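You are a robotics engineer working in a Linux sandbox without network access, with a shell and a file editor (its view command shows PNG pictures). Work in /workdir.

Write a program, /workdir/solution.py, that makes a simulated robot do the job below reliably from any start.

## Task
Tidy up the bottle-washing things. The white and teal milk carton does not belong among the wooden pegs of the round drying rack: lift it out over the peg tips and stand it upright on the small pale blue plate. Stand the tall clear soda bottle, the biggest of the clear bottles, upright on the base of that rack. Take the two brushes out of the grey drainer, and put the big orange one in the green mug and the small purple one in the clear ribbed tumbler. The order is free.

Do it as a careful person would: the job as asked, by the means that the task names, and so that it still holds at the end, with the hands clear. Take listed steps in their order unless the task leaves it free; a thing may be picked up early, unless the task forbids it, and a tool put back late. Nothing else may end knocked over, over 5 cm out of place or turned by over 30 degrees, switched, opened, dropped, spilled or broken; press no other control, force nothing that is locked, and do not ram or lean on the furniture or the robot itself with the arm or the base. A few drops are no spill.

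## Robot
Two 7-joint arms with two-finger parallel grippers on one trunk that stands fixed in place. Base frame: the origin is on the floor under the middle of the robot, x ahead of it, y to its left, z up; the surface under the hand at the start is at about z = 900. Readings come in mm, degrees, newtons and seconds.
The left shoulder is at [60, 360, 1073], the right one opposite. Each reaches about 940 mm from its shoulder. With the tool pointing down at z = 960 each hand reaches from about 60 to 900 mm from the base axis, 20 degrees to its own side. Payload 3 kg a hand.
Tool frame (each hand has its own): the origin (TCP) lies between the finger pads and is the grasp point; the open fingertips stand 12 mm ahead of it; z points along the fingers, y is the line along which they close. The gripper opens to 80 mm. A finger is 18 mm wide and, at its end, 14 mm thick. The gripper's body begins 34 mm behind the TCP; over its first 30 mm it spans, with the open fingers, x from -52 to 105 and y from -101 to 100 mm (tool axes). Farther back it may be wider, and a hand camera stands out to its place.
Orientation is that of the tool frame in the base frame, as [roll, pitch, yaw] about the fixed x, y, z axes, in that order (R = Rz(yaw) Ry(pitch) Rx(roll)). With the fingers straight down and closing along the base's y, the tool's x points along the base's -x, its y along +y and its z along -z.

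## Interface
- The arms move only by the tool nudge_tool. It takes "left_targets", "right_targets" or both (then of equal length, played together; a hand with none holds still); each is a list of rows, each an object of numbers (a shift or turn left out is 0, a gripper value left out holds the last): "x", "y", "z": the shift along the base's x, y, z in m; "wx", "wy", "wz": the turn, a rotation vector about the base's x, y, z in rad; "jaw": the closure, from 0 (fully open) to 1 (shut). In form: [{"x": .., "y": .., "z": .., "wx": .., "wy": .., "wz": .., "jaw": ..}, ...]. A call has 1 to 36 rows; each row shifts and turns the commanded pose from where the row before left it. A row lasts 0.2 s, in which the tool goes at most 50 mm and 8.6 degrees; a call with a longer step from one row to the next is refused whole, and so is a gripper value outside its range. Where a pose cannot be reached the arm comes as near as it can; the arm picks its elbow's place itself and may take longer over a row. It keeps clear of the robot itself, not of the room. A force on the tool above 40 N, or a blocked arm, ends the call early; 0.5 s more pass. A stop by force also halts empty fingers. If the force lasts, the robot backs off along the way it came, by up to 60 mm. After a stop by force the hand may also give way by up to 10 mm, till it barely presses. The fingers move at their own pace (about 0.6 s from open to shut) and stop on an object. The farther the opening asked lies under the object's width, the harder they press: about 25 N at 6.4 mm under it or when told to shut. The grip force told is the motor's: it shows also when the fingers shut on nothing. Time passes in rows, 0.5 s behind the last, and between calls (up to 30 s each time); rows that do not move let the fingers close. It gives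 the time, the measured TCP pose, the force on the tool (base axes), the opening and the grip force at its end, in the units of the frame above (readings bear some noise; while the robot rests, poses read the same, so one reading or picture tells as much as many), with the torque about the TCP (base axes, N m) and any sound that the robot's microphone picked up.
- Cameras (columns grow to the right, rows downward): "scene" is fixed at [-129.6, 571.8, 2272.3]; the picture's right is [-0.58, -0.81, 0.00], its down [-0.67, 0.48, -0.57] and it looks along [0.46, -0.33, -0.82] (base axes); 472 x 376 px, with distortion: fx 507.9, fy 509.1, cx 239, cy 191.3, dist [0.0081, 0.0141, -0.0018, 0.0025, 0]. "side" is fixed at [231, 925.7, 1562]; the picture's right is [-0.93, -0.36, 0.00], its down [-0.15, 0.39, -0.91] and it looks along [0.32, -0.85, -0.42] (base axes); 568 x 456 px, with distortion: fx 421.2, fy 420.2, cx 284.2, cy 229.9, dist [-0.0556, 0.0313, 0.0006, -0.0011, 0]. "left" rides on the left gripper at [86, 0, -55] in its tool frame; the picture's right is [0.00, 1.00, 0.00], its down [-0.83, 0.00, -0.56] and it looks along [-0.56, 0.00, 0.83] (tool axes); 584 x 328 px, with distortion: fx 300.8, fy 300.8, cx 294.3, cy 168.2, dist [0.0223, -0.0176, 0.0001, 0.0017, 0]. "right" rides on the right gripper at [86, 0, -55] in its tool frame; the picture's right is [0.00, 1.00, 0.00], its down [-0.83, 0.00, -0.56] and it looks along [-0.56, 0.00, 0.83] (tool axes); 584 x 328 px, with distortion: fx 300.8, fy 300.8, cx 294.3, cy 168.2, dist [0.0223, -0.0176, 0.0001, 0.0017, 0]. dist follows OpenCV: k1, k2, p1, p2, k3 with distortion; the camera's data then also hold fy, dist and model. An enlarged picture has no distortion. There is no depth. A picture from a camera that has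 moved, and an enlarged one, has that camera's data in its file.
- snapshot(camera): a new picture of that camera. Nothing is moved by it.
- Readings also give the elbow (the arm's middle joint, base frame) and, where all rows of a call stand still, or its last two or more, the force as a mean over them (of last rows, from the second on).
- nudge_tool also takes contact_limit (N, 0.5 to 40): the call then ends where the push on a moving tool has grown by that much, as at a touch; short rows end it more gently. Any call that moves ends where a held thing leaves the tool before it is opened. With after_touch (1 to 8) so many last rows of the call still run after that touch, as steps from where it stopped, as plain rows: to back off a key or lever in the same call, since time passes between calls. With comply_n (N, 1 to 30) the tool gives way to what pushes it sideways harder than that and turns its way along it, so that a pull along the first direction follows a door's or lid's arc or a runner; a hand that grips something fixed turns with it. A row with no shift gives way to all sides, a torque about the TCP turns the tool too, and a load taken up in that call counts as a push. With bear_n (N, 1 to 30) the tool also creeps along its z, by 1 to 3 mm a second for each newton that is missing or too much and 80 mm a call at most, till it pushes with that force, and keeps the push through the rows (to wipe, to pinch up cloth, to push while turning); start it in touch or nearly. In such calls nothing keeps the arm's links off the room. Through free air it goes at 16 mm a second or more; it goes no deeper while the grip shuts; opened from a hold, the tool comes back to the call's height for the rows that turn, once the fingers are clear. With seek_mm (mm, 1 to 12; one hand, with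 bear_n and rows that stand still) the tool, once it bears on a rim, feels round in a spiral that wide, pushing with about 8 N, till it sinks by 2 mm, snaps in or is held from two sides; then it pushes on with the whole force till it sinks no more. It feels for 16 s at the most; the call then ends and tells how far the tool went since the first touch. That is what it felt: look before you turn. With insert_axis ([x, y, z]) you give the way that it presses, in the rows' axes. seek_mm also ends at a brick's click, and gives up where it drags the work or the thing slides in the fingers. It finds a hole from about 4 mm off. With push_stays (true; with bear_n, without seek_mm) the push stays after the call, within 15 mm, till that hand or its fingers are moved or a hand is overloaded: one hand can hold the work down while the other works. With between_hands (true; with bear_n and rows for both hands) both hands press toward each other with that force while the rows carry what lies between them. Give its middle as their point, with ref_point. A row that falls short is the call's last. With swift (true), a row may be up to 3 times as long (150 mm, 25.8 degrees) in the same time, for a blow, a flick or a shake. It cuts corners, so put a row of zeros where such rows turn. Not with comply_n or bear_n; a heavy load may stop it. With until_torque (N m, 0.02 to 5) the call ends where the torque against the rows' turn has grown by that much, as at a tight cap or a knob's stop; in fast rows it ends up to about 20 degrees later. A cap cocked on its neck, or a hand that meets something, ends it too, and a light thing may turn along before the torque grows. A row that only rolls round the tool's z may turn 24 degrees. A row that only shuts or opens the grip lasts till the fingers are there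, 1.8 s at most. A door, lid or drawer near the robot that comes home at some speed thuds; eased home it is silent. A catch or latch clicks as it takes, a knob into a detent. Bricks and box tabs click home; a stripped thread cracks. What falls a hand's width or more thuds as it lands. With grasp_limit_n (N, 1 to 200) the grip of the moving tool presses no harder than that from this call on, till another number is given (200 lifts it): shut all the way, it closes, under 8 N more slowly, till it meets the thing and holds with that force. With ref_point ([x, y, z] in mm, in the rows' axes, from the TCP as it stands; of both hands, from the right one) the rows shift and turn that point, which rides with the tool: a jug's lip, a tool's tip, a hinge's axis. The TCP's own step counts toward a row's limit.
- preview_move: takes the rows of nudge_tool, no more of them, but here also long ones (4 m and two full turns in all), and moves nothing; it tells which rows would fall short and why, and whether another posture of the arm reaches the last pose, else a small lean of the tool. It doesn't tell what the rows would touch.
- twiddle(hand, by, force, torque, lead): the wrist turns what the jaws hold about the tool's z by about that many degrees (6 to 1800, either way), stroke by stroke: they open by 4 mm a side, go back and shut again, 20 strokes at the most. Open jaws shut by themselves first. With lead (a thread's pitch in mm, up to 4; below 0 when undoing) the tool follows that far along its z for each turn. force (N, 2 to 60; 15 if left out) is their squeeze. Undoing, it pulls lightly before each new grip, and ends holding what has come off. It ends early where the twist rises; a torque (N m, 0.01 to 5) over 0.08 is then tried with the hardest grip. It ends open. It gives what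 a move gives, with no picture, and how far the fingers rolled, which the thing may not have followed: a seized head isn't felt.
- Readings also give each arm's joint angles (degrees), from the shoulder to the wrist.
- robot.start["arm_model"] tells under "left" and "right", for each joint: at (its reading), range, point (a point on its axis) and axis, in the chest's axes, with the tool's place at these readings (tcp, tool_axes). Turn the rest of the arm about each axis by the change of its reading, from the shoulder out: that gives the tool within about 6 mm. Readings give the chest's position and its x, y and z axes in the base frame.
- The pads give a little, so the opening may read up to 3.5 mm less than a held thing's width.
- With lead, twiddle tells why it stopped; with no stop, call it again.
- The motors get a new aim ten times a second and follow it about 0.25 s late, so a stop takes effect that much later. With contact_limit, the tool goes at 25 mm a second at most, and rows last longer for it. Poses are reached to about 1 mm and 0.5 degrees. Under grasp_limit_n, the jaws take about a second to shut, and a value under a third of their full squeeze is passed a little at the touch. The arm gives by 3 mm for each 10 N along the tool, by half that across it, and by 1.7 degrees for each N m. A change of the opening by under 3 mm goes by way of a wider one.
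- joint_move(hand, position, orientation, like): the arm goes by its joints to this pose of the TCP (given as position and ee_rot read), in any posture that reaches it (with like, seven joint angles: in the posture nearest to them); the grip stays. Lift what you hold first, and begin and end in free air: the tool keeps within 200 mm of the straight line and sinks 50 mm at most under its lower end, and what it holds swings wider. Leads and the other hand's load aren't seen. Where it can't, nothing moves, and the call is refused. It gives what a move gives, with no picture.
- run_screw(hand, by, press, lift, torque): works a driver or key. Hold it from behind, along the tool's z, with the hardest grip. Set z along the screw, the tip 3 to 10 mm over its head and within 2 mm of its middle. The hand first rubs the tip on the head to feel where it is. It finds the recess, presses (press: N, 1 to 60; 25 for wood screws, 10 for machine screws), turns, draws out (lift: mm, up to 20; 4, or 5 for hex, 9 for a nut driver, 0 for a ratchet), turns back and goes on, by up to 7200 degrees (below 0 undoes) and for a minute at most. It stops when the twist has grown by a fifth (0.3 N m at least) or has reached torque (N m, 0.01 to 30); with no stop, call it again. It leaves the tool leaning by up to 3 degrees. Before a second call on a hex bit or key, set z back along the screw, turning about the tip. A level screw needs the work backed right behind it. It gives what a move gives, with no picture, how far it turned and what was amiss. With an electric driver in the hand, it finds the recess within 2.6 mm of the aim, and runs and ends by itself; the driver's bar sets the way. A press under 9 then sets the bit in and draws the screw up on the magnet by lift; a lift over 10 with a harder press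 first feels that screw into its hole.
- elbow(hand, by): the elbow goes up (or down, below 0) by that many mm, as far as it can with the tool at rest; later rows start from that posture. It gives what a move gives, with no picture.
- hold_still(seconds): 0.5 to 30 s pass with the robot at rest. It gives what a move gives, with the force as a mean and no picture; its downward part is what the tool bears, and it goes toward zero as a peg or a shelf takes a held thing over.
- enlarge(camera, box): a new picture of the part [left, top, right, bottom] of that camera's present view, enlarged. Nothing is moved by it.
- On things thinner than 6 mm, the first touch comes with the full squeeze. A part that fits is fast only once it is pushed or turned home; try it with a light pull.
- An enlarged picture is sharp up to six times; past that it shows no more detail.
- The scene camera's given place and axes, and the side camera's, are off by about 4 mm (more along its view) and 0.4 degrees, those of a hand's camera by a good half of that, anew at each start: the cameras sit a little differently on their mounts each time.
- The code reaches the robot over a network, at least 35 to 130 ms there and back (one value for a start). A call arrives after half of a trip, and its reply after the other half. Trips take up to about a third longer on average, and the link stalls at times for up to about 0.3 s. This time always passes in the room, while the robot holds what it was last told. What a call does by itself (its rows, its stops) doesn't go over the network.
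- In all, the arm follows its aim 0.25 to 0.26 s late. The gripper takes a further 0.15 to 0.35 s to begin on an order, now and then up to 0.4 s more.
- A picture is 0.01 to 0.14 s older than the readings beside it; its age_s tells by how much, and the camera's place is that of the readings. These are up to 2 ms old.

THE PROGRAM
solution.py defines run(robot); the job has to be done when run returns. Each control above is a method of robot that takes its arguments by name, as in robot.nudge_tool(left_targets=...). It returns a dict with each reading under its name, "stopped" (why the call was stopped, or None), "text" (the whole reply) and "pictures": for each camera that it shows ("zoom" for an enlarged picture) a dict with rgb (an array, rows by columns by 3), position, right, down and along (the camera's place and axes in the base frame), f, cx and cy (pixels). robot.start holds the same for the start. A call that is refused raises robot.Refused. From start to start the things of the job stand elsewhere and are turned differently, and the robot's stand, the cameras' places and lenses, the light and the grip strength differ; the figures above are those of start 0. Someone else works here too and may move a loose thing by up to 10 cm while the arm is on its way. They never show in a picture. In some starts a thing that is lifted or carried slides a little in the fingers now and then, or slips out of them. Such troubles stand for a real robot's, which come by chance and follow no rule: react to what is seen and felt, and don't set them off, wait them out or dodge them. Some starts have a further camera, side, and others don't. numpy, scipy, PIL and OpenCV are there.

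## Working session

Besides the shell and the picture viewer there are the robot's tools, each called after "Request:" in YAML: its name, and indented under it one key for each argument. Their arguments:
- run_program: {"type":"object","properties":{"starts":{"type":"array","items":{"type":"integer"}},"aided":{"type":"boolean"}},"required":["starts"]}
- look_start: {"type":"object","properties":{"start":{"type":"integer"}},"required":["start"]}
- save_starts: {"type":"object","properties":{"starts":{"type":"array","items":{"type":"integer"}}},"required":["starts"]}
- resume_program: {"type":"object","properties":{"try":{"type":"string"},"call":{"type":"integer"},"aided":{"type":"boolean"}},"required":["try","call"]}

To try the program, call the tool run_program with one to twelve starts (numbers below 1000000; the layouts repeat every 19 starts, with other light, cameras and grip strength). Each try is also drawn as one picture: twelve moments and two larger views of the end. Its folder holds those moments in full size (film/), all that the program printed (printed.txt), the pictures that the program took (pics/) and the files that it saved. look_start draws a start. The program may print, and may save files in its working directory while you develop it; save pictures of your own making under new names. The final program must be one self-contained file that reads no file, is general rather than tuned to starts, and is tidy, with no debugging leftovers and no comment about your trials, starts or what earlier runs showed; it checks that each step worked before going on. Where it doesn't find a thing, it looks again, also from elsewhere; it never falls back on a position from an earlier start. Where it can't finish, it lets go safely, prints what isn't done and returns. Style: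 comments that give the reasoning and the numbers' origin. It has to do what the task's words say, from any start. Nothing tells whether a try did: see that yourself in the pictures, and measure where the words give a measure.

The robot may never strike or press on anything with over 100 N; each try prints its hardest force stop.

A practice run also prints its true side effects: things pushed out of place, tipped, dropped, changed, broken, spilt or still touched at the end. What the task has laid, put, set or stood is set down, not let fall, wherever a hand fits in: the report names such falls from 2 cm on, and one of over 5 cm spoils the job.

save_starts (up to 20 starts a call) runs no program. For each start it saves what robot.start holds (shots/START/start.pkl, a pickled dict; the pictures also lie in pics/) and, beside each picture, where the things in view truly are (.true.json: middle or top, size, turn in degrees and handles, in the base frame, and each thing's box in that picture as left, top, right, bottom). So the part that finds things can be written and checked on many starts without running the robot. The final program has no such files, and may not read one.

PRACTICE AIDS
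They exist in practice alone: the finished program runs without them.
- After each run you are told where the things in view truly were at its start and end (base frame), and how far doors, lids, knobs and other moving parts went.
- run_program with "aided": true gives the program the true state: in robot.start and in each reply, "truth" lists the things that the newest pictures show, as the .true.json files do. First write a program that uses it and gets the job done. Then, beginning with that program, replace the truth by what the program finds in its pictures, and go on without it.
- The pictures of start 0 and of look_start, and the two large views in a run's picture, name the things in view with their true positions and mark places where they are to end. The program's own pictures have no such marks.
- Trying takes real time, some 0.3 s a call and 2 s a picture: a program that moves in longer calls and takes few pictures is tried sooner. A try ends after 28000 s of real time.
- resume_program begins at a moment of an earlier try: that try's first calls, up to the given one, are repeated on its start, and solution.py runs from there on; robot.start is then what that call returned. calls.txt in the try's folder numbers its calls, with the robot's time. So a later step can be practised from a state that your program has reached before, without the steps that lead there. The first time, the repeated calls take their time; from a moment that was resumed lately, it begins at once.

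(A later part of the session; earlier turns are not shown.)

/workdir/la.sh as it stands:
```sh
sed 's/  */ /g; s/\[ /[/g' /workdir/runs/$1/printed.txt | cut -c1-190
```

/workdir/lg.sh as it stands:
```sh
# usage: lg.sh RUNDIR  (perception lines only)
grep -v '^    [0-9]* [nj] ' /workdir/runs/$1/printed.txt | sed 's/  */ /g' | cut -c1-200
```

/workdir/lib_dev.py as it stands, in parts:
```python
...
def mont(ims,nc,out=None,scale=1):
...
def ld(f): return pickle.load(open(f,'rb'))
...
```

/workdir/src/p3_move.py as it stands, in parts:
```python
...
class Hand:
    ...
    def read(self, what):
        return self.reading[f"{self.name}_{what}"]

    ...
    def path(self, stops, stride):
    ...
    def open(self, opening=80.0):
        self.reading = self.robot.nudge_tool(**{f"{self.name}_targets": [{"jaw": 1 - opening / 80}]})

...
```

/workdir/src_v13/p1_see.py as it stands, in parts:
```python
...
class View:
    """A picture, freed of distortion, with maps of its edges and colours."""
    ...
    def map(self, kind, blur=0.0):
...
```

Request:
run_program:
  starts: [2,9,17,20,23,24,25,26,27,37,19,31]
  aided: true

```text
start 2: the program ran to its end; ended at 482 s after 343 calls; force stops 0; side effects: none; picture: runs/014_start2/film.png
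truly, at the start (base frame, mm): milk carton middle [600.0, -150.0, 1017.0], turned -37.0 degrees; dessert plate middle [463.0, 118.0, 909.0], turned -157.0 degrees; soda bottle middle [501.0, -377.0, 1012.0], turned -73.0 degrees; bottle drying rack middle [600.0, -150.0, 1000.0], turned -90.0 degrees; bottle brush middle [884.0, 375.0, 1020.0], turned -90.0 degrees; green plastic mug middle [892.0, -38.0, 959.0], turned 90.0 degrees; teat brush middle [864.0, 390.0, 990.0], turned -90.0 degrees; ribbed tumbler middle [758.0, -82.0, 968.0], turned 77.0 degrees; dish soap bottle pump middle [917.0, 228.0, 1164.0], slid to -0.0 (shut 0.0, open 14.0)
truly, at the end (base frame, mm): milk carton middle [461.0, 115.0, 1000.0], turned 53.0 degrees; dessert plate middle [462.0, 115.0, 909.0], turned -156.0 degrees; soda bottle middle [597.0, -148.0, 1034.0], turned -52.0 degrees; bottle drying rack middle [601.0, -149.0, 1000.0], turned -90.0 degrees; bottle brush middle [865.0, -73.0, 1014.0], turned -105.0 degrees; green plastic mug middle [892.0, -38.0, 959.0], turned 90.0 degrees; teat brush middle [760.0, -71.0, 986.0], turned -88.0 degrees; ribbed tumbler middle [758.0, -82.0, 968.0], turned 77.0 degrees
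truly, parts that move: dish soap bottle pump slides from 0 (shut) to 14 (open) mm: -0 at the start, -0 to -0 on the way, -0 at the end; bottle warmer dial turns from 0 (shut) to 110 (open) degrees: 0 at the start, 0 to 0 on the way, 0 at the end; kitchen tap spout turns from 0 (shut) to 75 (open) degrees: 0 at the start, 0 to 0 on the way, 0 at the end; kitchen tap lever turns from 0 (shut) to 28 (open) degrees: -0 at the start, -0 to -0 on the way, -0 at the end; steam steriliser lid turns from 0 (shut) to 88 (open) degrees: -0 at the start, -0 to -0 on the way, -0 at the end

start 9: the program ran to its end; ended at 552 s after 381 calls; force stops 0; side effects: none; picture: runs/014_start9/film.png
truly, at the start (base frame, mm): milk carton middle [600.0, -150.0, 1017.0], turned -37.0 degrees; dessert plate middle [515.0, 205.0, 909.0], turned 61.0 degrees; soda bottle middle [495.0, -454.0, 1012.0], turned 137.0 degrees; bottle drying rack middle [600.0, -150.0, 1000.0], turned -90.0 degrees; bottle brush middle [884.0, 375.0, 1020.0], turned -90.0 degrees; green plastic mug middle [892.0, -37.0, 959.0], turned 90.0 degrees; teat brush middle [864.0, 390.0, 990.0], turned -90.0 degrees; ribbed tumbler middle [778.0, -43.0, 968.0], turned 168.0 degrees
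truly, at the end (base frame, mm): milk carton middle [516.0, 204.0, 1000.0], turned 50.0 degrees; dessert plate middle [515.0, 205.0, 909.0], turned 61.0 degrees; soda bottle middle [596.0, -151.0, 1034.0], turned 169.0 degrees; bottle drying rack middle [598.0, -148.0, 1000.0], turned -92.0 degrees; bottle brush middle [871.0, -56.0, 1014.0], turned -103.0 degrees; green plastic mug middle [903.0, -38.0, 959.0], turned 91.0 degrees; teat brush middle [769.0, -37.0, 987.0], turned -116.0 degrees; ribbed tumbler middle [778.0, -43.0, 968.0], turned 168.0 degrees
truly, parts that move: dish soap bottle pump slides from 0 (shut) to 14 (open) mm: -0 at the start, -0 to -0 on the way, -0 at the end; bottle warmer dial turns from 0 (shut) to 110 (open) degrees: 0 at the start, 0 to 0 on the way, 0 at the end; kitchen tap spout turns from 0 (shut) to 75 (open) degrees: 0 at the start, 0 to 0 on the way, 0 at the end; kitchen tap lever turns from 0 (shut) to 28 (open) degrees: -0 at the start, -0 to -0 on the way, -0 at the end; steam steriliser lid turns from 0 (shut) to 88 (open) degrees: -0 at the start, -0 to -0 on the way, -0 at the end

start 17: the program ran to its end; ended at 469 s after 323 calls; force stops 0; side effects: none; picture: runs/014_start17/film.png
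truly, at the start (base frame, mm): milk carton middle [500.0, -100.0, 1017.0], turned -37.0 degrees; dessert plate middle [411.0, 121.0, 909.0], turned -109.0 degrees; soda bottle middle [391.0, -300.0, 1012.0], turned 127.0 degrees; bottle drying rack middle [500.0, -100.0, 1000.0], turned -90.0 degrees; bottle brush middle [784.0, 425.0, 1020.0], turned -90.0 degrees; green plastic mug middle [792.0, 12.0, 959.0], turned 90.0 degrees; teat brush middle [764.0, 440.0, 990.0], turned -90.0 degrees; ribbed tumbler middle [684.0, 88.0, 968.0], turned -66.0 degrees; blue baby bottle teat middle [580.0, -345.0, 1061.0], turned -90.0 degrees; pink baby bottle teat middle [575.0, -435.0, 1061.0], turned -90.0 degrees
truly, at the end (base frame, mm): milk carton middle [410.0, 123.0, 1000.0], turned -29.0 degrees; dessert plate middle [410.0, 121.0, 909.0], turned -108.0 degrees; soda bottle middle [499.0, -98.0, 1034.0], turned 147.0 degrees; bottle drying rack middle [500.0, -99.0, 1000.0], turned -90.0 degrees; bottle brush middle [776.0, -33.0, 1014.0], turned -112.0 degrees; green plastic mug middle [792.0, 13.0, 959.0], turned 90.0 degrees; teat brush middle [671.0, 92.0, 987.0], turned -85.0 degrees; ribbed tumbler middle [684.0, 88.0, 968.0], turned -66.0 degrees; pink baby bottle teat middle [575.0, -435.0, 1061.0], turned -90.0 degrees; blue baby bottle teat middle [580.0, -345.0, 1061.0], turned -90.0 degrees; steam steriliser lid middle [684.0, -620.0, 1152.0], turned to -0.0 degrees (shut 0.0, open 88.0)
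truly, parts that move: steam steriliser lid turns from 0 (shut) to 88 (open) degrees: -0 at the start, -0 to -0 on the way, -0 at the end; dish soap bottle pump slides from 0 (shut) to 14 (open) mm: -0 at the start, -0 to -0 on the way, -0 at the end; kitchen tap spout turns from 0 (shut) to 75 (open) degrees: 0 at the start, 0 to 0 on the way, 0 at the end; kitchen tap lever turns from 0 (shut) to 28 (open) degrees: -0 at the start, -0 to -0 on the way, -0 at the end; bottle warmer dial turns from 0 (shut) to 110 (open) degrees: 0 at the start, 0 to 0 on the way, 0 at the end

start 20: the program ran to its end; ended at 454 s after 322 calls; force stops 0; side effects: none; picture: runs/014_start20/film.png
truly, at the start (base frame, mm): milk carton middle [500.0, -100.0, 1017.0], turned -37.0 degrees; dessert plate middle [414.0, 244.0, 909.0], turned -63.0 degrees; soda bottle middle [279.0, -314.0, 1012.0], turned 171.0 degrees; bottle drying rack middle [500.0, -100.0, 1000.0], turned -90.0 degrees; bottle brush middle [784.0, 425.0, 1020.0], turned -90.0 degrees; green plastic mug middle [792.0, 12.0, 959.0], turned 90.0 degrees; teat brush middle [764.0, 440.0, 990.0], turned -90.0 degrees; ribbed tumbler middle [683.0, 21.0, 968.0], turned 143.0 degrees; blue baby bottle teat middle [580.0, -345.0, 1061.0], turned -90.0 degrees
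truly, at the end (base frame, mm): milk carton middle [413.0, 244.0, 1000.0], turned -16.0 degrees; dessert plate middle [413.0, 244.0, 909.0], turned -61.0 degrees; soda bottle middle [497.0, -101.0, 1034.0], turned -158.0 degrees; bottle drying rack middle [500.0, -99.0, 1000.0], turned -91.0 degrees; bottle brush middle [780.0, -36.0, 1014.0], turned -156.0 degrees; green plastic mug middle [792.0, 12.0, 959.0], turned 90.0 degrees; teat brush middle [673.0, 17.0, 987.0], turned -130.0 degrees; ribbed tumbler middle [683.0, 21.0, 968.0], turned 143.0 degrees; pink baby bottle teat middle [575.0, -435.0, 1061.0], turned -90.0 degrees; blue baby bottle teat middle [580.0, -345.0, 1061.0], turned -90.0 degrees; steam steriliser lid middle [684.0, -620.0, 1152.0], turned to -0.0 degrees (shut 0.0, open 88.0)
truly, parts that move: steam steriliser lid turns from 0 (shut) to 88 (open) degrees: -0 at the start, -0 to -0 on the way, -0 at the end; dish soap bottle pump slides from 0 (shut) to 14 (open) mm: -0 at the start, -0 to -0 on the way, -0 at the end; bottle warmer dial turns from 0 (shut) to 110 (open) degrees: 0 at the start, 0 to 0 on the way, 0 at the end; kitchen tap spout turns from 0 (shut) to 75 (open) degrees: 0 at the start, 0 to 0 on the way, 0 at the end; kitchen tap lever turns from 0 (shut) to 28 (open) degrees: -0 at the start, -0 to -0 on the way, -0 at the end

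start 23: the program ran to its end; ended at 477 s after 343 calls; force stops 0; side effects: none; picture: runs/014_start23/film.png
truly, at the start (base frame, mm): milk carton middle [500.0, -200.0, 1017.0], turned -37.0 degrees; dessert plate middle [414.0, 80.0, 909.0], turned 28.0 degrees; soda bottle middle [301.0, -349.0, 1012.0], turned -98.0 degrees; bottle drying rack middle [500.0, -200.0, 1000.0], turned -90.0 degrees; bottle brush middle [784.0, 325.0, 1020.0], turned -90.0 degrees; green plastic mug middle [792.0, -88.0, 959.0], turned 90.0 degrees; teat brush middle [764.0, 340.0, 990.0], turned -90.0 degrees; ribbed tumbler middle [608.0, -20.0, 968.0], turned 152.0 degrees
truly, at the end (base frame, mm): milk carton middle [413.0, 79.0, 1000.0], turned 46.0 degrees; dessert plate middle [413.0, 79.0, 909.0], turned 29.0 degrees; soda bottle middle [498.0, -202.0, 1034.0], turned 1.0 degrees; bottle drying rack middle [500.0, -201.0, 1000.0], turned -90.0 degrees; bottle brush middle [765.0, -122.0, 1014.0], turned -101.0 degrees; green plastic mug middle [792.0, -87.0, 959.0], turned 90.0 degrees; teat brush middle [606.0, -32.0, 987.0], turned -111.0 degrees; ribbed tumbler middle [608.0, -20.0, 968.0], turned 152.0 degrees; blue baby bottle teat middle [580.0, -445.0, 1061.0], turned -90.0 degrees; pink baby bottle teat middle [575.0, -535.0, 1061.0], turned -90.0 degrees
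truly, parts that move: dish soap bottle pump slides from 0 (shut) to 14 (open) mm: -0 at the start, -0 to -0 on the way, -0 at the end; bottle warmer dial turns from 0 (shut) to 110 (open) degrees: 0 at the start, 0 to 0 on the way, 0 at the end; kitchen tap spout turns from 0 (shut) to 75 (open) degrees: 0 at the start, 0 to 0 on the way, 0 at the end; kitchen tap lever turns from 0 (shut) to 28 (open) degrees: -0 at the start, -0 to -0 on the way, -0 at the end; steam steriliser lid turns from 0 (shut) to 88 (open) degrees: -0 at the start, -0 to -0 on the way, -0 at the end

start 24: the program ran to its end; ended at 469 s after 322 calls; force stops 0; side effects: none; picture: runs/014_start24/film.png
truly, at the start (base frame, mm): milk carton middle [500.0, -200.0, 1017.0], turned -37.0 degrees; dessert plate middle [413.0, 119.0, 909.0], turned -111.0 degrees; soda bottle middle [424.0, -562.0, 1012.0], turned -42.0 degrees; bottle drying rack middle [500.0, -200.0, 1000.0], turned -90.0 degrees; bottle brush middle [784.0, 325.0, 1020.0], turned -90.0 degrees; green plastic mug middle [792.0, -87.0, 959.0], turned 90.0 degrees; teat brush middle [764.0, 340.0, 990.0], turned -90.0 degrees; ribbed tumbler middle [696.0, 43.0, 968.0], turned 29.0 degrees; blue baby bottle teat middle [580.0, -445.0, 1061.0], turned -90.0 degrees; pink baby bottle teat middle [575.0, -535.0, 1061.0], turned -90.0 degrees; blue baby bottle middle [580.0, -445.0, 975.0], turned -90.0 degrees
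truly, at the end (base frame, mm): milk carton middle [414.0, 121.0, 1002.0], turned 50.0 degrees; dessert plate middle [413.0, 119.0, 909.0], turned -111.0 degrees; soda bottle middle [498.0, -198.0, 1034.0], turned 8.0 degrees; bottle drying rack middle [501.0, -199.0, 1000.0], turned -90.0 degrees; bottle brush middle [772.0, -131.0, 1014.0], turned -156.0 degrees; green plastic mug middle [792.0, -87.0, 959.0], turned 90.0 degrees; teat brush middle [706.0, 47.0, 986.0], turned -75.0 degrees; ribbed tumbler middle [696.0, 44.0, 968.0], turned 28.0 degrees; blue baby bottle teat middle [580.0, -445.0, 1061.0], turned -90.0 degrees; pink baby bottle teat middle [575.0, -535.0, 1061.0], turned -90.0 degrees
truly, parts that move: dish soap bottle pump slides from 0 (shut) to 14 (open) mm: -0 at the start, -0 to -0 on the way, -0 at the end; bottle warmer dial turns from 0 (shut) to 110 (open) degrees: 0 at the start, 0 to 0 on the way, 0 at the end; kitchen tap spout turns from 0 (shut) to 75 (open) degrees: 0 at the start, 0 to 0 on the way, 0 at the end; kitchen tap lever turns from 0 (shut) to 28 (open) degrees: -0 at the start, -0 to -0 on the way, -0 at the end; steam steriliser lid turns from 0 (shut) to 88 (open) degrees: -0 at the start, -0 to -0 on the way, -0 at the end

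start 25: the program ran to its end; ended at 488 s after 345 calls; force stops 0; side effects: none; picture: runs/014_start25/film.png
truly, at the start (base frame, mm): milk carton middle [550.0, -150.0, 1017.0], turned -37.0 degrees; dessert plate middle [420.0, 156.0, 909.0], turned 74.0 degrees; soda bottle middle [385.0, -477.0, 1012.0], turned -127.0 degrees; bottle drying rack middle [550.0, -150.0, 1000.0], turned -90.0 degrees; bottle brush middle [834.0, 375.0, 1020.0], turned -90.0 degrees; green plastic mug middle [842.0, -38.0, 959.0], turned 90.0 degrees; teat brush middle [814.0, 390.0, 990.0], turned -90.0 degrees; ribbed tumbler middle [776.0, 90.0, 968.0], turned -47.0 degrees
truly, at the end (base frame, mm): milk carton middle [419.0, 156.0, 1000.0], turned 60.0 degrees; dessert plate middle [420.0, 156.0, 909.0], turned 74.0 degrees; soda bottle middle [548.0, -150.0, 1034.0], turned -86.0 degrees; bottle drying rack middle [551.0, -149.0, 1000.0], turned -90.0 degrees; bottle brush middle [813.0, -70.0, 1014.0], turned -103.0 degrees; green plastic mug middle [842.0, -38.0, 959.0], turned 90.0 degrees; teat brush middle [778.0, 103.0, 987.0], turned -92.0 degrees; ribbed tumbler middle [776.0, 90.0, 968.0], turned -47.0 degrees; pink baby bottle teat middle [625.0, -485.0, 1061.0], turned -90.0 degrees; blue baby bottle teat middle [630.0, -395.0, 1061.0], turned -90.0 degrees
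truly, parts that move: dish soap bottle pump slides from 0 (shut) to 14 (open) mm: -0 at the start, -0 to -0 on the way, -0 at the end; bottle warmer dial turns from 0 (shut) to 110 (open) degrees: 0 at the start, 0 to 0 on the way, 0 at the end; kitchen tap spout turns from 0 (shut) to 75 (open) degrees: 0 at the start, 0 to 0 on the way, 0 at the end; kitchen tap lever turns from 0 (shut) to 28 (open) degrees: -0 at the start, -0 to -0 on the way, -0 at the end; steam steriliser lid turns from 0 (shut) to 88 (open) degrees: -0 at the start, -0 to -0 on the way, -0 at the end; steam steriliser start button slides from 0 (shut) to 3 (open) mm: -0 at the start, -0 to -0 on the way, -0 at the end

start 26: the program ran to its end; ended at 544 s after 380 calls; force stops 0; side effects: none; picture: runs/014_start26/film.png
truly, at the start (base frame, mm): milk carton middle [550.0, -150.0, 1017.0], turned -37.0 degrees; dessert plate middle [479.0, 140.0, 909.0], turned -98.0 degrees; soda bottle middle [341.0, -397.0, 1012.0], turned 21.0 degrees; bottle drying rack middle [550.0, -150.0, 1000.0], turned -90.0 degrees; bottle brush middle [834.0, 375.0, 1020.0], turned -90.0 degrees; green plastic mug middle [842.0, -38.0, 959.0], turned 90.0 degrees; teat brush middle [814.0, 390.0, 990.0], turned -90.0 degrees; ribbed tumbler middle [890.0, 27.0, 968.0], turned -90.0 degrees
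truly, at the end (base frame, mm): milk carton middle [477.0, 140.0, 1000.0], turned 50.0 degrees; dessert plate middle [477.0, 140.0, 909.0], turned -98.0 degrees; soda bottle middle [552.0, -149.0, 1034.0], turned 27.0 degrees; bottle drying rack middle [550.0, -150.0, 1000.0], turned -90.0 degrees; bottle brush middle [814.0, -72.0, 1014.0], turned -102.0 degrees; green plastic mug middle [842.0, -38.0, 959.0], turned 90.0 degrees; teat brush middle [880.0, 35.0, 987.0], turned -91.0 degrees; ribbed tumbler middle [890.0, 27.0, 968.0], turned -90.0 degrees; pink baby bottle teat middle [625.0, -485.0, 1061.0], turned -90.0 degrees; blue baby bottle teat middle [630.0, -395.0, 1061.0], turned -90.0 degrees
truly, parts that move: dish soap bottle pump slides from 0 (shut) to 14 (open) mm: -0 at the start, -0 to -0 on the way, -0 at the end; bottle warmer dial turns from 0 (shut) to 110 (open) degrees: 0 at the start, 0 to 0 on the way, 0 at the end; kitchen tap spout turns from 0 (shut) to 75 (open) degrees: 0 at the start, 0 to 0 on the way, 0 at the end; kitchen tap lever turns from 0 (shut) to 28 (open) degrees: -0 at the start, -0 to -0 on the way, -0 at the end; steam steriliser lid turns from 0 (shut) to 88 (open) degrees: -0 at the start, -0 to -0 on the way, -0 at the end

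start 27: the program ran to its end; ended at 488 s after 344 calls; force stops 0; side effects: none; picture: runs/014_start27/film.png
truly, at the start (base frame, mm): milk carton middle [550.0, -150.0, 1017.0], turned -37.0 degrees; dessert plate middle [402.0, 71.0, 909.0], turned -77.0 degrees; soda bottle middle [343.0, -473.0, 1012.0], turned 52.0 degrees; bottle drying rack middle [550.0, -150.0, 1000.0], turned -90.0 degrees; bottle brush middle [834.0, 375.0, 1020.0], turned -90.0 degrees; green plastic mug middle [842.0, -37.0, 959.0], turned 90.0 degrees; teat brush middle [814.0, 390.0, 990.0], turned -90.0 degrees; ribbed tumbler middle [890.0, 27.0, 968.0], turned -90.0 degrees
truly, at the end (base frame, mm): milk carton middle [398.0, 71.0, 1000.0], turned 47.0 degrees; dessert plate middle [399.0, 71.0, 909.0], turned -79.0 degrees; soda bottle middle [552.0, -145.0, 1034.0], turned 97.0 degrees; bottle drying rack middle [554.0, -146.0, 1000.0], turned -90.0 degrees; bottle brush middle [814.0, -70.0, 1014.0], turned -115.0 degrees; green plastic mug middle [842.0, -37.0, 959.0], turned 90.0 degrees; teat brush middle [886.0, 37.0, 987.0], turned -86.0 degrees; ribbed tumbler middle [890.0, 27.0, 968.0], turned -90.0 degrees; pink baby bottle teat middle [625.0, -485.0, 1061.0], turned -90.0 degrees; blue baby bottle teat middle [630.0, -395.0, 1061.0], turned -90.0 degrees
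truly, parts that move: dish soap bottle pump slides from 0 (shut) to 14 (open) mm: -0 at the start, -0 to -0 on the way, -0 at the end; bottle warmer dial turns from 0 (shut) to 110 (open) degrees: 0 at the start, 0 to 0 on the way, 0 at the end; kitchen tap spout turns from 0 (shut) to 75 (open) degrees: 0 at the start, 0 to 0 on the way, 0 at the end; kitchen tap lever turns from 0 (shut) to 28 (open) degrees: -0 at the start, -0 to -0 on the way, -0 at the end; steam steriliser lid turns from 0 (shut) to 88 (open) degrees: -0 at the start, -0 to -0 on the way, -0 at the end; steam steriliser start button slides from 0 (shut) to 3 (open) mm: -0 at the start, -0 to -0 on the way, -0 at the end

start 37: the program ran to its end; ended at 515 s after 356 calls; force stops 0; side effects: none; picture: runs/014_start37/film.png
truly, at the start (base frame, mm): milk carton middle [550.0, -150.0, 1017.0], turned -37.0 degrees; dessert plate middle [469.0, 122.0, 909.0], turned -171.0 degrees; soda bottle middle [444.0, -345.0, 1012.0], turned 21.0 degrees; bottle drying rack middle [550.0, -150.0, 1000.0], turned -90.0 degrees; bottle brush middle [834.0, 375.0, 1020.0], turned -90.0 degrees; green plastic mug middle [842.0, -38.0, 959.0], turned 90.0 degrees; teat brush middle [814.0, 390.0, 990.0], turned -90.0 degrees; ribbed tumbler middle [890.0, 27.0, 968.0], turned -90.0 degrees
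truly, at the end (base frame, mm): milk carton middle [471.0, 121.0, 1000.0], turned -23.0 degrees; dessert plate middle [470.0, 121.0, 909.0], turned -170.0 degrees; soda bottle middle [550.0, -148.0, 1034.0], turned 52.0 degrees; bottle drying rack middle [550.0, -148.0, 1000.0], turned -91.0 degrees; bottle brush middle [814.0, -71.0, 1014.0], turned -103.0 degrees; green plastic mug middle [842.0, -38.0, 959.0], turned 90.0 degrees; teat brush middle [882.0, 37.0, 987.0], turned -85.0 degrees; ribbed tumbler middle [890.0, 27.0, 968.0], turned -90.0 degrees; pink baby bottle teat middle [625.0, -485.0, 1061.0], turned -90.0 degrees; blue baby bottle teat middle [630.0, -395.0, 1061.0], turned -90.0 degrees
truly, parts that move: dish soap bottle pump slides from 0 (shut) to 14 (open) mm: -0 at the start, -0 to -0 on the way, -0 at the end; bottle warmer dial turns from 0 (shut) to 110 (open) degrees: 0 at the start, 0 to 0 on the way, 0 at the end; kitchen tap spout turns from 0 (shut) to 75 (open) degrees: 0 at the start, 0 to 0 on the way, 0 at the end; kitchen tap lever turns from 0 (shut) to 28 (open) degrees: -0 at the start, -0 to -0 on the way, -0 at the end; steam steriliser lid turns from 0 (shut) to 88 (open) degrees: -0 at the start, -0 to -0 on the way, -0 at the end; steam steriliser start button slides from 0 (shut) to 3 (open) mm: -0 at the start, -0 to -0 on the way, -0 at the end

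start 19: the program ran to its end; ended at 475 s after 322 calls; force stops 0; side effects: none; picture: runs/014_start19/film.png
truly, at the start (base frame, mm): milk carton middle [500.0, -100.0, 1017.0], turned -37.0 degrees; dessert plate middle [361.0, 142.0, 909.0], turned 83.0 degrees; soda bottle middle [404.0, -438.0, 1012.0], turned 84.0 degrees; bottle drying rack middle [500.0, -100.0, 1000.0], turned -90.0 degrees; bottle brush middle [784.0, 425.0, 1020.0], turned -90.0 degrees; green plastic mug middle [792.0, 12.0, 959.0], turned 90.0 degrees; teat brush middle [764.0, 440.0, 990.0], turned -90.0 degrees; ribbed tumbler middle [840.0, 77.0, 968.0], turned -90.0 degrees
truly, at the end (base frame, mm): milk carton middle [359.0, 140.0, 1002.0], turned 60.0 degrees; dessert plate middle [361.0, 142.0, 909.0], turned 83.0 degrees; soda bottle middle [499.0, -99.0, 1034.0], turned 134.0 degrees; bottle drying rack middle [500.0, -100.0, 1000.0], turned -90.0 degrees; bottle brush middle [764.0, -21.0, 1014.0], turned -103.0 degrees; green plastic mug middle [792.0, 13.0, 959.0], turned 90.0 degrees; teat brush middle [841.0, 87.0, 986.0], turned -68.0 degrees; ribbed tumbler middle [840.0, 77.0, 968.0], turned -90.0 degrees; pink baby bottle teat middle [575.0, -435.0, 1061.0], turned -90.0 degrees; blue baby bottle teat middle [580.0, -345.0, 1061.0], turned -90.0 degrees; steam steriliser lid middle [684.0, -620.0, 1152.0], turned to -0.0 degrees (shut 0.0, open 88.0)
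truly, parts that move: steam steriliser lid turns from 0 (shut) to 88 (open) degrees: -0 at the start, -0 to -0 on the way, -0 at the end; dish soap bottle pump slides from 0 (shut) to 14 (open) mm: -0 at the start, -0 to -0 on the way, -0 at the end; bottle warmer dial turns from 0 (shut) to 110 (open) degrees: 0 at the start, 0 to 0 on the way, 0 at the end; kitchen tap spout turns from 0 (shut) to 75 (open) degrees: 0 at the start, 0 to 0 on the way, 0 at the end; kitchen tap lever turns from 0 (shut) to 28 (open) degrees: -0 at the start, -0 to -0 on the way, -0 at the end

start 31: the program ran to its end; ended at 473 s after 323 calls; force stops 0; side effects: none; picture: runs/014_start31/film.png
truly, at the start (base frame, mm): milk carton middle [500.0, -150.0, 1017.0], turned -37.0 degrees; dessert plate middle [426.0, 114.0, 909.0], turned -102.0 degrees; soda bottle middle [300.0, -297.0, 1012.0], turned -85.0 degrees; bottle drying rack middle [500.0, -150.0, 1000.0], turned -90.0 degrees; bottle brush middle [784.0, 375.0, 1020.0], turned -90.0 degrees; green plastic mug middle [792.0, -38.0, 959.0], turned 90.0 degrees; teat brush middle [764.0, 390.0, 990.0], turned -90.0 degrees; ribbed tumbler middle [670.0, 6.0, 968.0], turned -166.0 degrees; blue baby bottle teat middle [580.0, -395.0, 1061.0], turned -90.0 degrees; pink baby bottle teat middle [575.0, -485.0, 1061.0], turned -90.0 degrees; blue baby bottle middle [580.0, -395.0, 975.0], turned -90.0 degrees
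truly, at the end (base frame, mm): milk carton middle [427.0, 114.0, 1000.0], turned -28.0 degrees; dessert plate middle [426.0, 114.0, 909.0], turned -102.0 degrees; soda bottle middle [498.0, -153.0, 1034.0], turned -54.0 degrees; bottle drying rack middle [500.0, -148.0, 1000.0], turned -91.0 degrees; bottle brush middle [776.0, -84.0, 1014.0], turned -118.0 degrees; green plastic mug middle [792.0, -38.0, 959.0], turned 90.0 degrees; teat brush middle [664.0, -5.0, 987.0], turned -111.0 degrees; ribbed tumbler middle [670.0, 6.0, 968.0], turned -166.0 degrees; pink baby bottle teat middle [575.0, -485.0, 1061.0], turned -90.0 degrees; blue baby bottle teat middle [580.0, -395.0, 1061.0], turned -90.0 degrees
truly, parts that move: dish soap bottle pump slides from 0 (shut) to 14 (open) mm: -0 at the start, -0 to -0 on the way, -0 at the end; bottle warmer dial turns from 0 (shut) to 110 (open) degrees: 0 at the start, 0 to 0 on the way, 0 at the end; kitchen tap spout turns from 0 (shut) to 75 (open) degrees: 0 at the start, 0 to 0 on the way, 0 at the end; kitchen tap lever turns from 0 (shut) to 28 (open) degrees: -0 at the start, -0 to -0 on the way, -0 at the end; steam steriliser lid turns from 0 (shut) to 88 (open) degrees: -0 at the start, -0 to -0 on the way, -0 at the end; steam steriliser start button slides from 0 (shut) to 3 (open) mm: -0 at the start, -0 to -0 on the way, -0 at the end
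```

```bash
cd /workdir && cat > tr.sh <<'E'
# trouble lines of runs
for d in /workdir/runs/$1; do echo "== $(basename $d)"; grep -h -i 'BAD\|trouble\|CRASH\|SHORT\|met some\|withdraw\|not done\|All four\|thud' $d/printed.txt | sed 's/  */ /g' | cut -c1-170; done
E
sh tr.sh '014_*'
```

```text
== 014_start17
All four things are in their places.
== 014_start19
 look 10 orange brush 0.59 err [12 -5 -4] tilt 36/38 2.1s BAD
All four things are in their places.
== 014_start2
 look 11 orange brush 0.63 err [14 -4 -3] tilt 35/38 2.4s BAD
 look 18 purple brush 0.00 none 0.0s BAD
 look 19 purple brush 0.00 none 0.0s BAD
 look 21 purple brush 0.69 err [11 2 4] tilt 38/35 1.0s BAD
All four things are in their places.
== 014_start20
 look 10 orange brush 0.60 err [14 0 -4] tilt 36/38 2.4s BAD
All four things are in their places.
== 014_start23
 look 10 orange brush 0.59 err [13 -1 -1] tilt 38/38 2.1s BAD
 look 18 purple brush 0.00 none 0.0s BAD
 look 19 purple brush 0.00 none 0.0s BAD
All four things are in their places.
== 014_start24
 look 11 orange brush 0.62 err [10 -5 -4] tilt 34/38 2.0s BAD
All four things are in their places.
== 014_start25
 look 10 orange brush 0.60 err [12 7 3] tilt 39/38 1.7s BAD
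 look 18 purple brush 0.00 none 0.0s BAD
 look 19 purple brush 0.00 none 0.0s BAD
All four things are in their places.
== 014_start26
 look 10 orange brush 0.58 err [12 1 -1] tilt 39/38 2.3s BAD
 look 18 purple brush 0.00 none 0.0s BAD
 look 19 purple brush 0.00 none 0.0s BAD
Trouble with the soda bottle: the soda bottle is not between the fingers.
All four things are in their places.
== 014_start27
 look 18 purple brush 0.00 none 0.0s BAD
 look 19 purple brush 0.00 none 0.0s BAD
All four things are in their places.
== 014_start31
 look 10 orange brush 0.60 err [17 -1 -1] tilt 37/38 2.1s BAD
All four things are in their places.
== 014_start37
Trouble with the milk carton: the milk carton is not between the fingers.
All four things are in their places.
== 014_start9
 look 17 orange brush 0.51 err [ 1 -10 20] tilt 41/32 1.4s BAD
 121 SHORT right hand would fall short: row 12, 13, 14, 15, 16, 17, 18, 19, 20, 21, 22, 23, 24 (row 12: joint 7 at its end (1 is at the shoulder); short by 4.0 mm and 7.0
 122 SHORT right hand would fall short: row 12, 13, 14, 15, 16, 17, 18, 19, 20, 21, 22, 23, 24 (row 12: joint 7 at its end (1 is at the shoulder); short by 5.0 mm and 7.0
 123 SHORT right hand would fall short: row 11, 12, 13, 14, 15, 16, 17, 18, 19, 20 (row 11: joint 7 at its end (1 is at the shoulder); short by 4.0 mm and 6.0 degrees; an
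 124 SHORT right hand would fall short: row 14, 15, 16, 17, 18, 19, 20, 21, 22, 24, 25, 26 (row 14: joint 7 at its end (1 is at the shoulder); short by 5.0 mm and 7.0 deg
Trouble with the orange brush: the right hand has no free way.
 look 21 orange brush 0.51 err [-3 -5 20] tilt 39/32 1.4s BAD
All four things are in their places.
```

View /workdir/runs/014_start26/film.png

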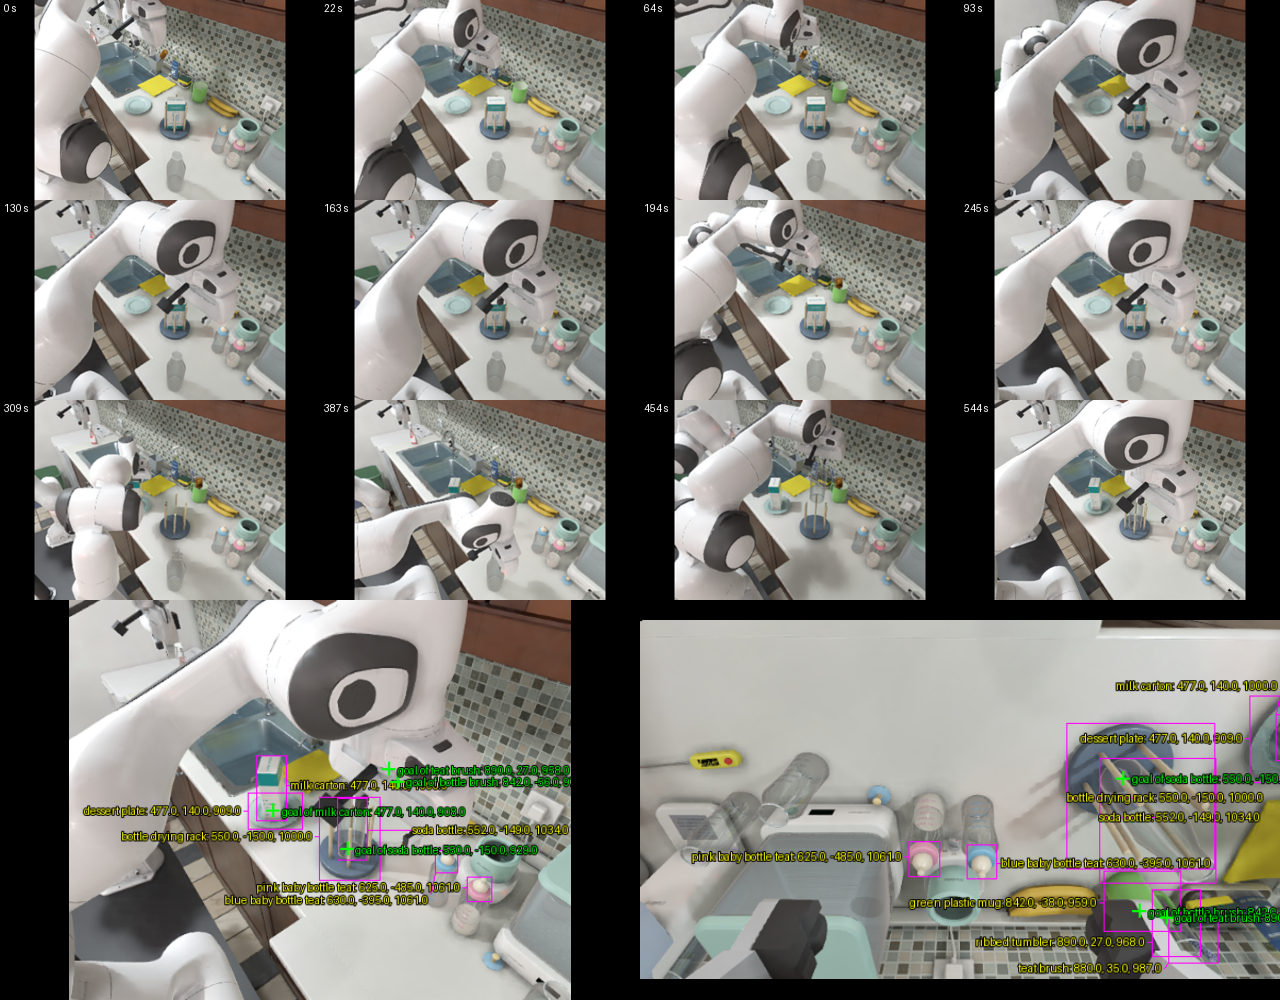

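```bash
cd /workdir && sh la.sh 014_start9 | sed -n 20,100p | cut -c1-150
```

```text
 30 n l t60 [532 319 1390] p69 h0 F [0 0 -1] w 79.7 q [6 -22 0 100 -2 80 6] 
 33 n r t63 [527 -75 1386] p59 h48 F [0 0 0] w 80.0 q [28 -15 0 99 10 67 -21] 
 look 10 orange brush 0.57 err [8 0 2] tilt 36/38 1.6s 
 36 n l t67 [349 428 1374] p89 h0 F [-1 0 -1] w 79.7 q [2 -38 -8 107 -5 109 -5] 
 38 n r t70 [348 -431 1370] p89 h0 F [0 0 0] w 80.0 q [9 -39 -12 108 -8 109 -2] 
 40 n l t75 [840 331 1133] p43 h-31 F [-1 0 0] w 79.7 q [7 22 -6 97 1 13 -45] 
 42 n r t78 [534 -72 1388] p59 h48 F [0 1 0] w 80.0 q [29 -13 -1 96 10 68 -21] 
 45 n r t82 [348 -429 1372] p89 h0 F [-1 0 0] w 80.0 q [10 -39 -12 107 -7 110 -2] 
 look 11 orange brush 0.63 err [7 -4 1] tilt 36/38 1.6s 
 47 n l t84 [840 331 1134] p43 h-31 F [1 0 0] w 79.7 q [7 22 -6 97 1 13 -45] 
 48 n l t85 [839 326 1123] p40 h-32 F [0 0 0] w 79.7 q [6 23 -4 100 3 7 -47] 
 49 n l t88 [885 324 1086] p40 h-32 F [0 0 0] w 79.7 q [5 33 -3 88 3 8 -47] 
 50 n l t90 [884 324 1085] p40 h-32 F [0 1 0] w 18.1 q [4 33 -2 89 4 8 -47] 
 true bottle brush [884 375 1150] -90 38
 51 n l t92 [884 324 1215] p40 h-32 F [0 0 0] w 18.1 q [5 27 -3 78 2 24 -46] 
 true bottle brush [885 -26 1148] -75 23
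 53 n l t100 [892 5 1225] p25 h-9 F [0 1 -1] w 18.1 q [23 47 0 53 16 16 7] 
 55 n r t104 [630 -139 1279] p59 h23 F [0 0 0] w 80.0 q [21 -8 0 108 1 49 -3] 
 59 n r t106 [630 -139 1277] p59 h23 F [1 0 0] w 80.0 q [21 -8 0 108 1 48 -3] 
 63 n r t110 [349 -430 1373] p89 h0 F [1 0 1] w 80.0 q [10 -38 -12 107 -8 110 -2] 
 hold 12 orange brush 0.54 before err [9 0 3] tilt 24/23 after err [-1 2 2] tilt 22/23 foot shift [11 2 -16]
 look 13 mug 0.67 err [-2 2 0] tilt 0/0 0.3s 
 true bottle brush [865 -57 1148] -119 23
 66 n l t116 [832 -57 1225] p17 h-68 F [1 0 0] w 17.9 q [-3 49 51 67 10 9 -70] 
 68 n r t119 [541 -196 1389] p69 h23 F [0 0 1] w 80.0 q [20 -16 -2 95 1 80 -5] 
 72 n r t122 [625 -224 1277] p59 h36 F [0 0 0] w 80.0 q [21 -12 -10 111 12 52 -30] 
 76 n r t125 [346 -431 1371] p89 h0 F [-1 0 0] w 80.0 q [6 -38 -10 108 -7 109 -4] 
 hold 14 orange brush 0.55 before err [-1 2 3] tilt 24/23 after err [-1 2 2] tilt 23/23 foot shift [2 -1 -1]
 look 15 mug 0.69 err [0 2 0] tilt 0/0 0.3s 
 78 n l t127 [832 -55 1227] p15 h-69 F [0 0 0] w 17.9 q [-4 50 54 68 10 8 -73] 
 true bottle brush [866 -57 1021] -119 24
 79 n l t134 [831 -56 1096] p15 h-69 F [1 0 0] w 17.9 q [-9 63 62 76 6 -2 -83] eft hand): the force on the tool changed by as muc 
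 true bottle brush [860 -55 1014] -98 32
 80 n l t135 [831 -56 1097] p15 h-68 F [0 0 0] w 79.8 q [-9 63 62 76 6 -2 -82] 
 82 n l t140 [349 431 1372] p89 h0 F [0 0 -1] w 79.8 q [-50 -41 18 107 13 111 -31] 
 83 j l t142 [350 429 1373] p89 h0 F [0 0 1] w 79.8 q [4 -38 -9 107 -6 109 -4] 
 85 n l t146 [606 152 1256] p69 h-35 F [0 1 0] w 79.8 q [19 -7 0 106 6 62 -18] 
 88 n r t149 [606 -257 1257] p69 h36 F [0 0 0] w 80.0 q [20 -12 -11 110 7 63 -29] 
 look 16 mug 0.53 err [-1 2 0] tilt 0/0 0.4s 
 91 n l t152 [646 24 1239] p58 h-24 F [0 0 0] w 79.8 q [23 3 6 100 -5 45 8] 
 94 n r t154 [594 -225 1283] p59 h35 F [-1 0 0] w 80.0 q [22 -17 -9 116 10 53 -27] 
 look 17 orange brush 0.51 err [1 -10 20] tilt 41/32 1.4s BAD
 97 n l t160 [350 430 1376] p89 h0 F [0 1 0] w 79.8 q [10 -38 -12 106 -8 110 -2] 
 99 n r t163 [352 -427 1373] p89 h0 F [0 0 -1] w 80.0 q [6 -37 -10 107 -6 109 -4] 
 101 n r t167 [790 -102 1140] p42 h0 F [0 0 0] w 80.0 q [12 26 0 82 50 50 46] 
 103 n l t171 [610 160 1277] p59 h-47 F [0 0 0] w 79.8 q [30 -10 -12 109 15 55 -37] 
 106 n l t174 [349 432 1374] p89 h0 F [0 0 -1] w 79.8 q [10 -38 -12 107 -8 110 -2] 
 look 18 orange brush 0.60 err [1 -4 7] tilt 33/32 2.1s 
 109 n r t178 [799 -112 1127] p33 h13 F [1 0 -1] w 80.0 q [8 29 3 82 60 53 46] 
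 111 n l t182 [581 111 1271] p59 h-36 F [0 0 0] w 79.8 q [27 -13 -3 114 6 49 -15] 
 114 n l t186 [348 430 1374] p89 h0 F [0 0 -1] w 79.8 q [10 -38 -12 107 -8 110 -2] 
 look 19 orange brush 0.61 err [4 -3 6] tilt 34/32 2.0s 
 116 n r t189 [799 -112 1126] p33 h13 F [-1 0 1] w 80.0 q [8 29 3 82 60 53 46] 
 117 n r t190 [798 -104 1114] p29 h14 F [0 0 -1] w 80.0 q [7 28 6 86 68 47 41] 
 118 n r t193 [818 -57 1086] p29 h14 F [-1 0 0] w 80.0 q [11 35 7 79 67 43 43] 
 true bottle brush [866 -57 1017] -101 34
 true green plastic mug [902 -37 961] 93 3
 119 n r t194 [818 -57 1086] p29 h14 F [1 0 0] w 17.8 q [11 35 7 79 67 43 43] 
 true bottle brush [865 -59 1149] -101 34
 true green plastic mug [904 -38 959] 92 0
 120 n r t197 [818 -59 1217] p29 h14 F [-1 0 -1] w 17.8 q [12 31 4 69 58 51 59] 
 121 SHORT right hand would fall short: row 12, 13, 14, 15, 16, 17, 18, 19, 20, 21, 22, 23, 24 (row 12: joint 7 at its end (1 is at the shoulder); sho
 122 SHORT right hand would fall short: row 12, 13, 14, 15, 16, 17, 18, 19, 20, 21, 22, 23, 24 (row 12: joint 7 at its end (1 is at the shoulder); sho
 123 SHORT right hand would fall short: row 11, 12, 13, 14, 15, 16, 17, 18, 19, 20 (row 11: joint 7 at its end (1 is at the shoulder); short by 4.0 mm
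 124 SHORT right hand would fall short: row 14, 15, 16, 17, 18, 19, 20, 21, 22, 24, 25, 26 (row 14: joint 7 at its end (1 is at the shoulder); short b
Trouble with the orange brush: the right hand has no free way.
 true bottle brush [866 -55 1014] -102 35
 true green plastic mug [900 -37 961] 92 3
 125 n r t204 [818 -55 1082] p29 h14 F [0 0 1] w 17.8 q [12 36 5 79 68 43 43] ight hand): the force on the tool changed by as mu 
 true bottle brush [871 -56 1014] -103 32
 true green plastic mug [903 -38 959] 91 0
 126 n r t206 [818 -55 1082] p29 h14 F [-1 1 0] w 80.0 q [12 36 5 79 68 43 43] 
 127 n r t208 [792 -119 1121] p29 h14 F [-1 0 0] w 80.0 q [7 26 4 88 69 48 41] 
 129 n r t212 [348 -432 1374] p89 h0 F [0 0 0] w 80.0 q [0 -37 -7 107 -4 109 -7] 
 131 n l t216 [605 151 1259] p69 h-35 F [0 0 1] w 79.8 q [24 -7 -5 105 5 62 -17] 
 134 n r t219 [608 -258 1258] p69 h36 F [0 0 0] w 80.0 q [13 -11 -5 109 9 63 -30] 
 look 20 mug 0.54 err [2 1 0] tilt 0/0 0.2s 
 137 n l t221 [584 47 1318] p68 h-24 F [0 1 1] w 79.8 q [28 -1 2 91 -2 70 7] 
 140 n r t223 [620 -268 1269] p58 h47 F [-1 0 0] w 80.0 q [14 -12 -10 111 21 58 -50] 
 look 21 orange brush 0.51 err [-3 -5 20] tilt 39/32 1.4s BAD
 143 n l t227 [577 0 1239] p79 h-12 F [0 0 0] w 79.8 q [31 6 5 88 -5 75 25] 
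```

```bash
cd /workdir && sh la.sh 014_start26 | grep -B14 -A12 'Trouble' | cut -c1-150; echo; sh la.sh 014_start37 | grep -B10 -A3 'Trouble' | cut -c1-150; for s in 2 23 25 26 27; do sh lg.sh 014_start$s | grep 'purple' | head -5; done
```

```text
 241 n l t367 [351 428 1374] p89 h0 F [0 0 1] w 79.7 q [-12 -36 0 107 0 109 -12] 
 243 n r t370 [348 -429 1372] p89 h0 F [0 -1 0] w 80.2 q [-9 -37 -2 108 -1 109 -11] 
 245 n r t372 [337 -399 1180] p89 h-15 F [0 1 0] w 80.2 q [-13 -51 3 145 2 86 3] 
 247 n l t377 [414 -157 1250] p69 h-108 F [0 0 0] w 79.7 q [23 5 28 90 15 73 -59] 
 250 n l t381 [351 428 1370] p89 h0 F [1 0 0] w 79.7 q [-12 -37 0 108 0 109 -13] 
 look 35 soda bottle 0.54 err [-3 -1 0] tilt 0/0 0.3s 
 252 n r t383 [337 -399 1180] p89 h-15 F [-1 1 0] w 80.2 q [-13 -51 3 145 2 86 3] 
 253 n r t384 [338 -398 1171] p89 h-14 F [0 0 0] w 80.2 q [-13 -52 3 147 3 84 3] 
 254 n r t387 [341 -396 1111] p89 h-15 F [-1 0 0] w 80.2 q [-12 -51 4 155 3 76 4] 
 255 n r t389 [341 -396 1111] p89 h-15 F [-1 -1 0] w 38.0 q [-12 -51 4 155 3 76 4] 
 256 n r t390 [341 -395 1127] p89 h-15 F [0 0 2] w 37.5 q [-12 -51 4 153 3 78 4] 
 true soda bottle [447 -274 1012] 21 0
 258 n r t393 [446 -274 1126] p89 h-15 F [-1 -2 4] w 37.5 q [-8 -30 18 138 9 71 19] 
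 260 n r t396 [445 -275 1277] p90 h-15 F [0 0 0] w 0.0 q [-8 -29 14 116 7 92 20] ght hand): the held thing left the tool; the comma 
Trouble with the soda bottle: the soda bottle is not between the fingers.
 262 n r t398 [350 -428 1372] p89 h0 F [0 0 -1] w 0.0 q [-7 -37 -2 107 -2 109 -10] 
 263 n r t400 [350 -428 1372] p89 h0 F [0 0 0] w 79.8 q [-7 -37 -2 107 -2 109 -10] 
 265 n l t403 [408 2 1277] p79 h-48 F [0 0 0] w 79.7 q [5 -20 32 109 13 77 -12] 
 268 n r t407 [445 -336 1276] p78 h60 F [0 0 1] w 79.8 q [11 -33 -9 122 4 85 -56] 
 look 36 drying rack 0.61 err [2 -4 0] tilt 0/0 0.7s 
 271 n l t410 [320 -57 1249] p69 h-59 F [0 0 0] w 79.7 q [15 -30 33 123 23 63 -19] 
 274 n r t412 [363 -334 1237] p89 h35 F [0 -1 0] w 79.8 q [4 -45 0 134 0 90 -31] 
 look 37 soda bottle 0.48 err [0 -1 0] tilt 0/0 0.2s 
 277 n l t417 [349 431 1372] p89 h0 F [0 0 0] w 79.7 q [-8 -37 -2 107 -1 109 -11] 
 279 n r t419 [349 -426 1373] p89 h0 F [0 1 0] w 79.8 q [-8 -37 -2 107 -1 109 -10] 
 281 n r t422 [426 -283 1179] p74 h15 F [0 0 0] w 79.8 q [0 -43 8 145 9 63 -10] 
 283 n l t426 [369 -35 1249] p69 h-71 F [0 -2 -1] w 79.7 q [20 -24 24 120 21 64 -34] 

 161 n r t256 [349 -428 1373] p89 h0 F [0 -1 -1] w 80.1 q [2 -37 -8 107 -5 110 -6] 
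 163 n r t260 [528 -137 1159] p75 h-37 F [0 0 0] w 80.1 q [-2 -13 30 120 -7 64 67] 
 165 n l t263 [473 91 1248] p69 h-72 F [-1 -1 0] w 80.0 q [36 -21 -6 120 12 66 -45] 
 168 n l t267 [347 428 1374] p89 h0 F [0 -1 0] w 80.0 q [7 -38 -10 107 -7 110 -3] 
 look 25 milk carton 0.75 err [-2 1 0] tilt 0/0 0.6s 
 170 n r t269 [529 -137 1159] p75 h-37 F [0 0 0] w 73.9 q [-2 -13 30 120 -7 65 67] 
 171 n r t270 [530 -135 1150] p75 h-37 F [1 -1 0] w 73.9 q [-2 -12 30 120 -8 63 68] 
 172 n r t273 [543 -142 1090] p74 h-37 F [0 0 0] w 73.9 q [-3 -8 30 126 -11 55 70] 
 173 n r t275 [542 -142 1090] p74 h-37 F [-1 -1 0] w 60.1 q [-3 -8 30 126 -11 54 70] 
 174 n r t277 [543 -141 1178] p74 h-37 F [-2 0 1] w 0.0 q [-3 -11 29 116 -8 66 66] ght hand): the held thing left the tool; the comma 
Trouble with the milk carton: the milk carton is not between the fingers.
 175 n r t279 [527 -128 1254] p74 h-37 F [0 0 1] w 0.0 q [-2 -12 29 106 -7 78 66] 
 177 n r t282 [351 -429 1374] p89 h0 F [-1 0 -1] w 0.0 q [1 -37 -8 107 -5 109 -6] 
 178 n r t284 [351 -429 1374] p89 h0 F [0 1 0] w 79.5 q [1 -37 -8 107 -5 109 -6] 
 guess 8 purple brush 0.60 err [10 5 -4] tilt 37/35 5.9s 
 look 17 purple brush 0.74 err [1 2 0] tilt 37/35 1.1s 
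 look 18 purple brush 0.00 none 0.0s BAD
 look 19 purple brush 0.00 none 0.0s BAD
 guess 20 purple brush 0.00 none 0.3s 
 guess 8 purple brush 0.62 err [ 5 1 -3] tilt 36/35 5.0s 
 look 17 purple brush 0.75 err [ 0 -2 2] tilt 36/35 0.9s 
 look 18 purple brush 0.00 none 0.0s BAD
 look 19 purple brush 0.00 none 0.0s BAD
 guess 20 purple brush 0.00 none 0.3s 
 guess 8 purple brush 0.66 err [8 7 2] tilt 38/35 4.7s 
 look 17 purple brush 0.77 err [-1 5 6] tilt 42/39 1.2s 
 look 18 purple brush 0.00 none 0.0s BAD
 look 19 purple brush 0.00 none 0.0s BAD
 guess 20 purple brush 0.00 none 0.3s 
 guess 8 purple brush 0.65 err [7 0 1] tilt 38/35 6.1s 
 look 17 purple brush 0.71 err [-2 -4 2] tilt 36/35 1.1s 
 look 18 purple brush 0.00 none 0.0s BAD
 look 19 purple brush 0.00 none 0.0s BAD
 guess 20 purple brush 0.00 none 0.3s 
 guess 8 purple brush 0.63 err [ 8 2 -1] tilt 38/35 5.4s 
 look 17 purple brush 0.73 err [-7 -1 3] tilt 36/35 1.4s 
 look 18 purple brush 0.00 none 0.0s BAD
 look 19 purple brush 0.00 none 0.0s BAD
 guess 20 purple brush 0.00 none 0.3s 
```

```bash
cd /workdir && cat show.py; python - <<'E'
import sys; sys.path.insert(0,'/tmp')
from lib_dev import *
exec(open('src/p0_head.py').read()); exec(open('src/p1_see.py').read())
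ims=[]
for s in (2,25):
    d=ld(f'runs/014_start{s}/s18.pkl')
    for p in d['pics']:
        v=View(p,p['white']); ims+= [v.rgb,np.uint8(v.map('purple')*255)]
mont(ims,2,scale=0.9)
E
```

```text
import sys,glob
from lib_dev import ld,mont
exec(''.join(open(f).read() for f in sorted(glob.glob('/workdir/src/p[0-3]*.py'))))
def draw(d,pose=None):
    th=[t for t in Room().things if t.name==d['name']][0]; ims=[]
    pose=d['pose'] if pose is None else pose
    for p in d['pics']:
        v=View(p); im=v.rgb.copy()
        if pose is not None:
            for w,(k,pts,_,wt) in th.marks((pose[:3,:3].T@(v.eye-place(pose)))[None]):
                pts=pts.reshape(-1,3); wt=np.broadcast_to(wt,(1,len(pts)))[0]
                u,x,s=v.pixels((transform(pose,pts)-v.eye)@v.projection.T)
                for a,b,c in zip(u,x,s*wt):
                    if c and w>0: cv2.circle(im,(int(a),int(b)),1,(255,0,0) if k not in COLOURS else (0,0,255),-1)
        ims.append(im[::-1,::-1])
    return ims
if __name__=='__main__':
    ims=[]
    for a in sys.argv[1:]:
        r,n=a.split(':'); ims+=draw(ld(f'/workdir/runs/{r}/s{int(n):02d}.pkl'))
    mont(ims,3 if len(ims)>4 or len(ims)==3 else 2,scale=0.85 if len(ims)>4 else 1)
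```

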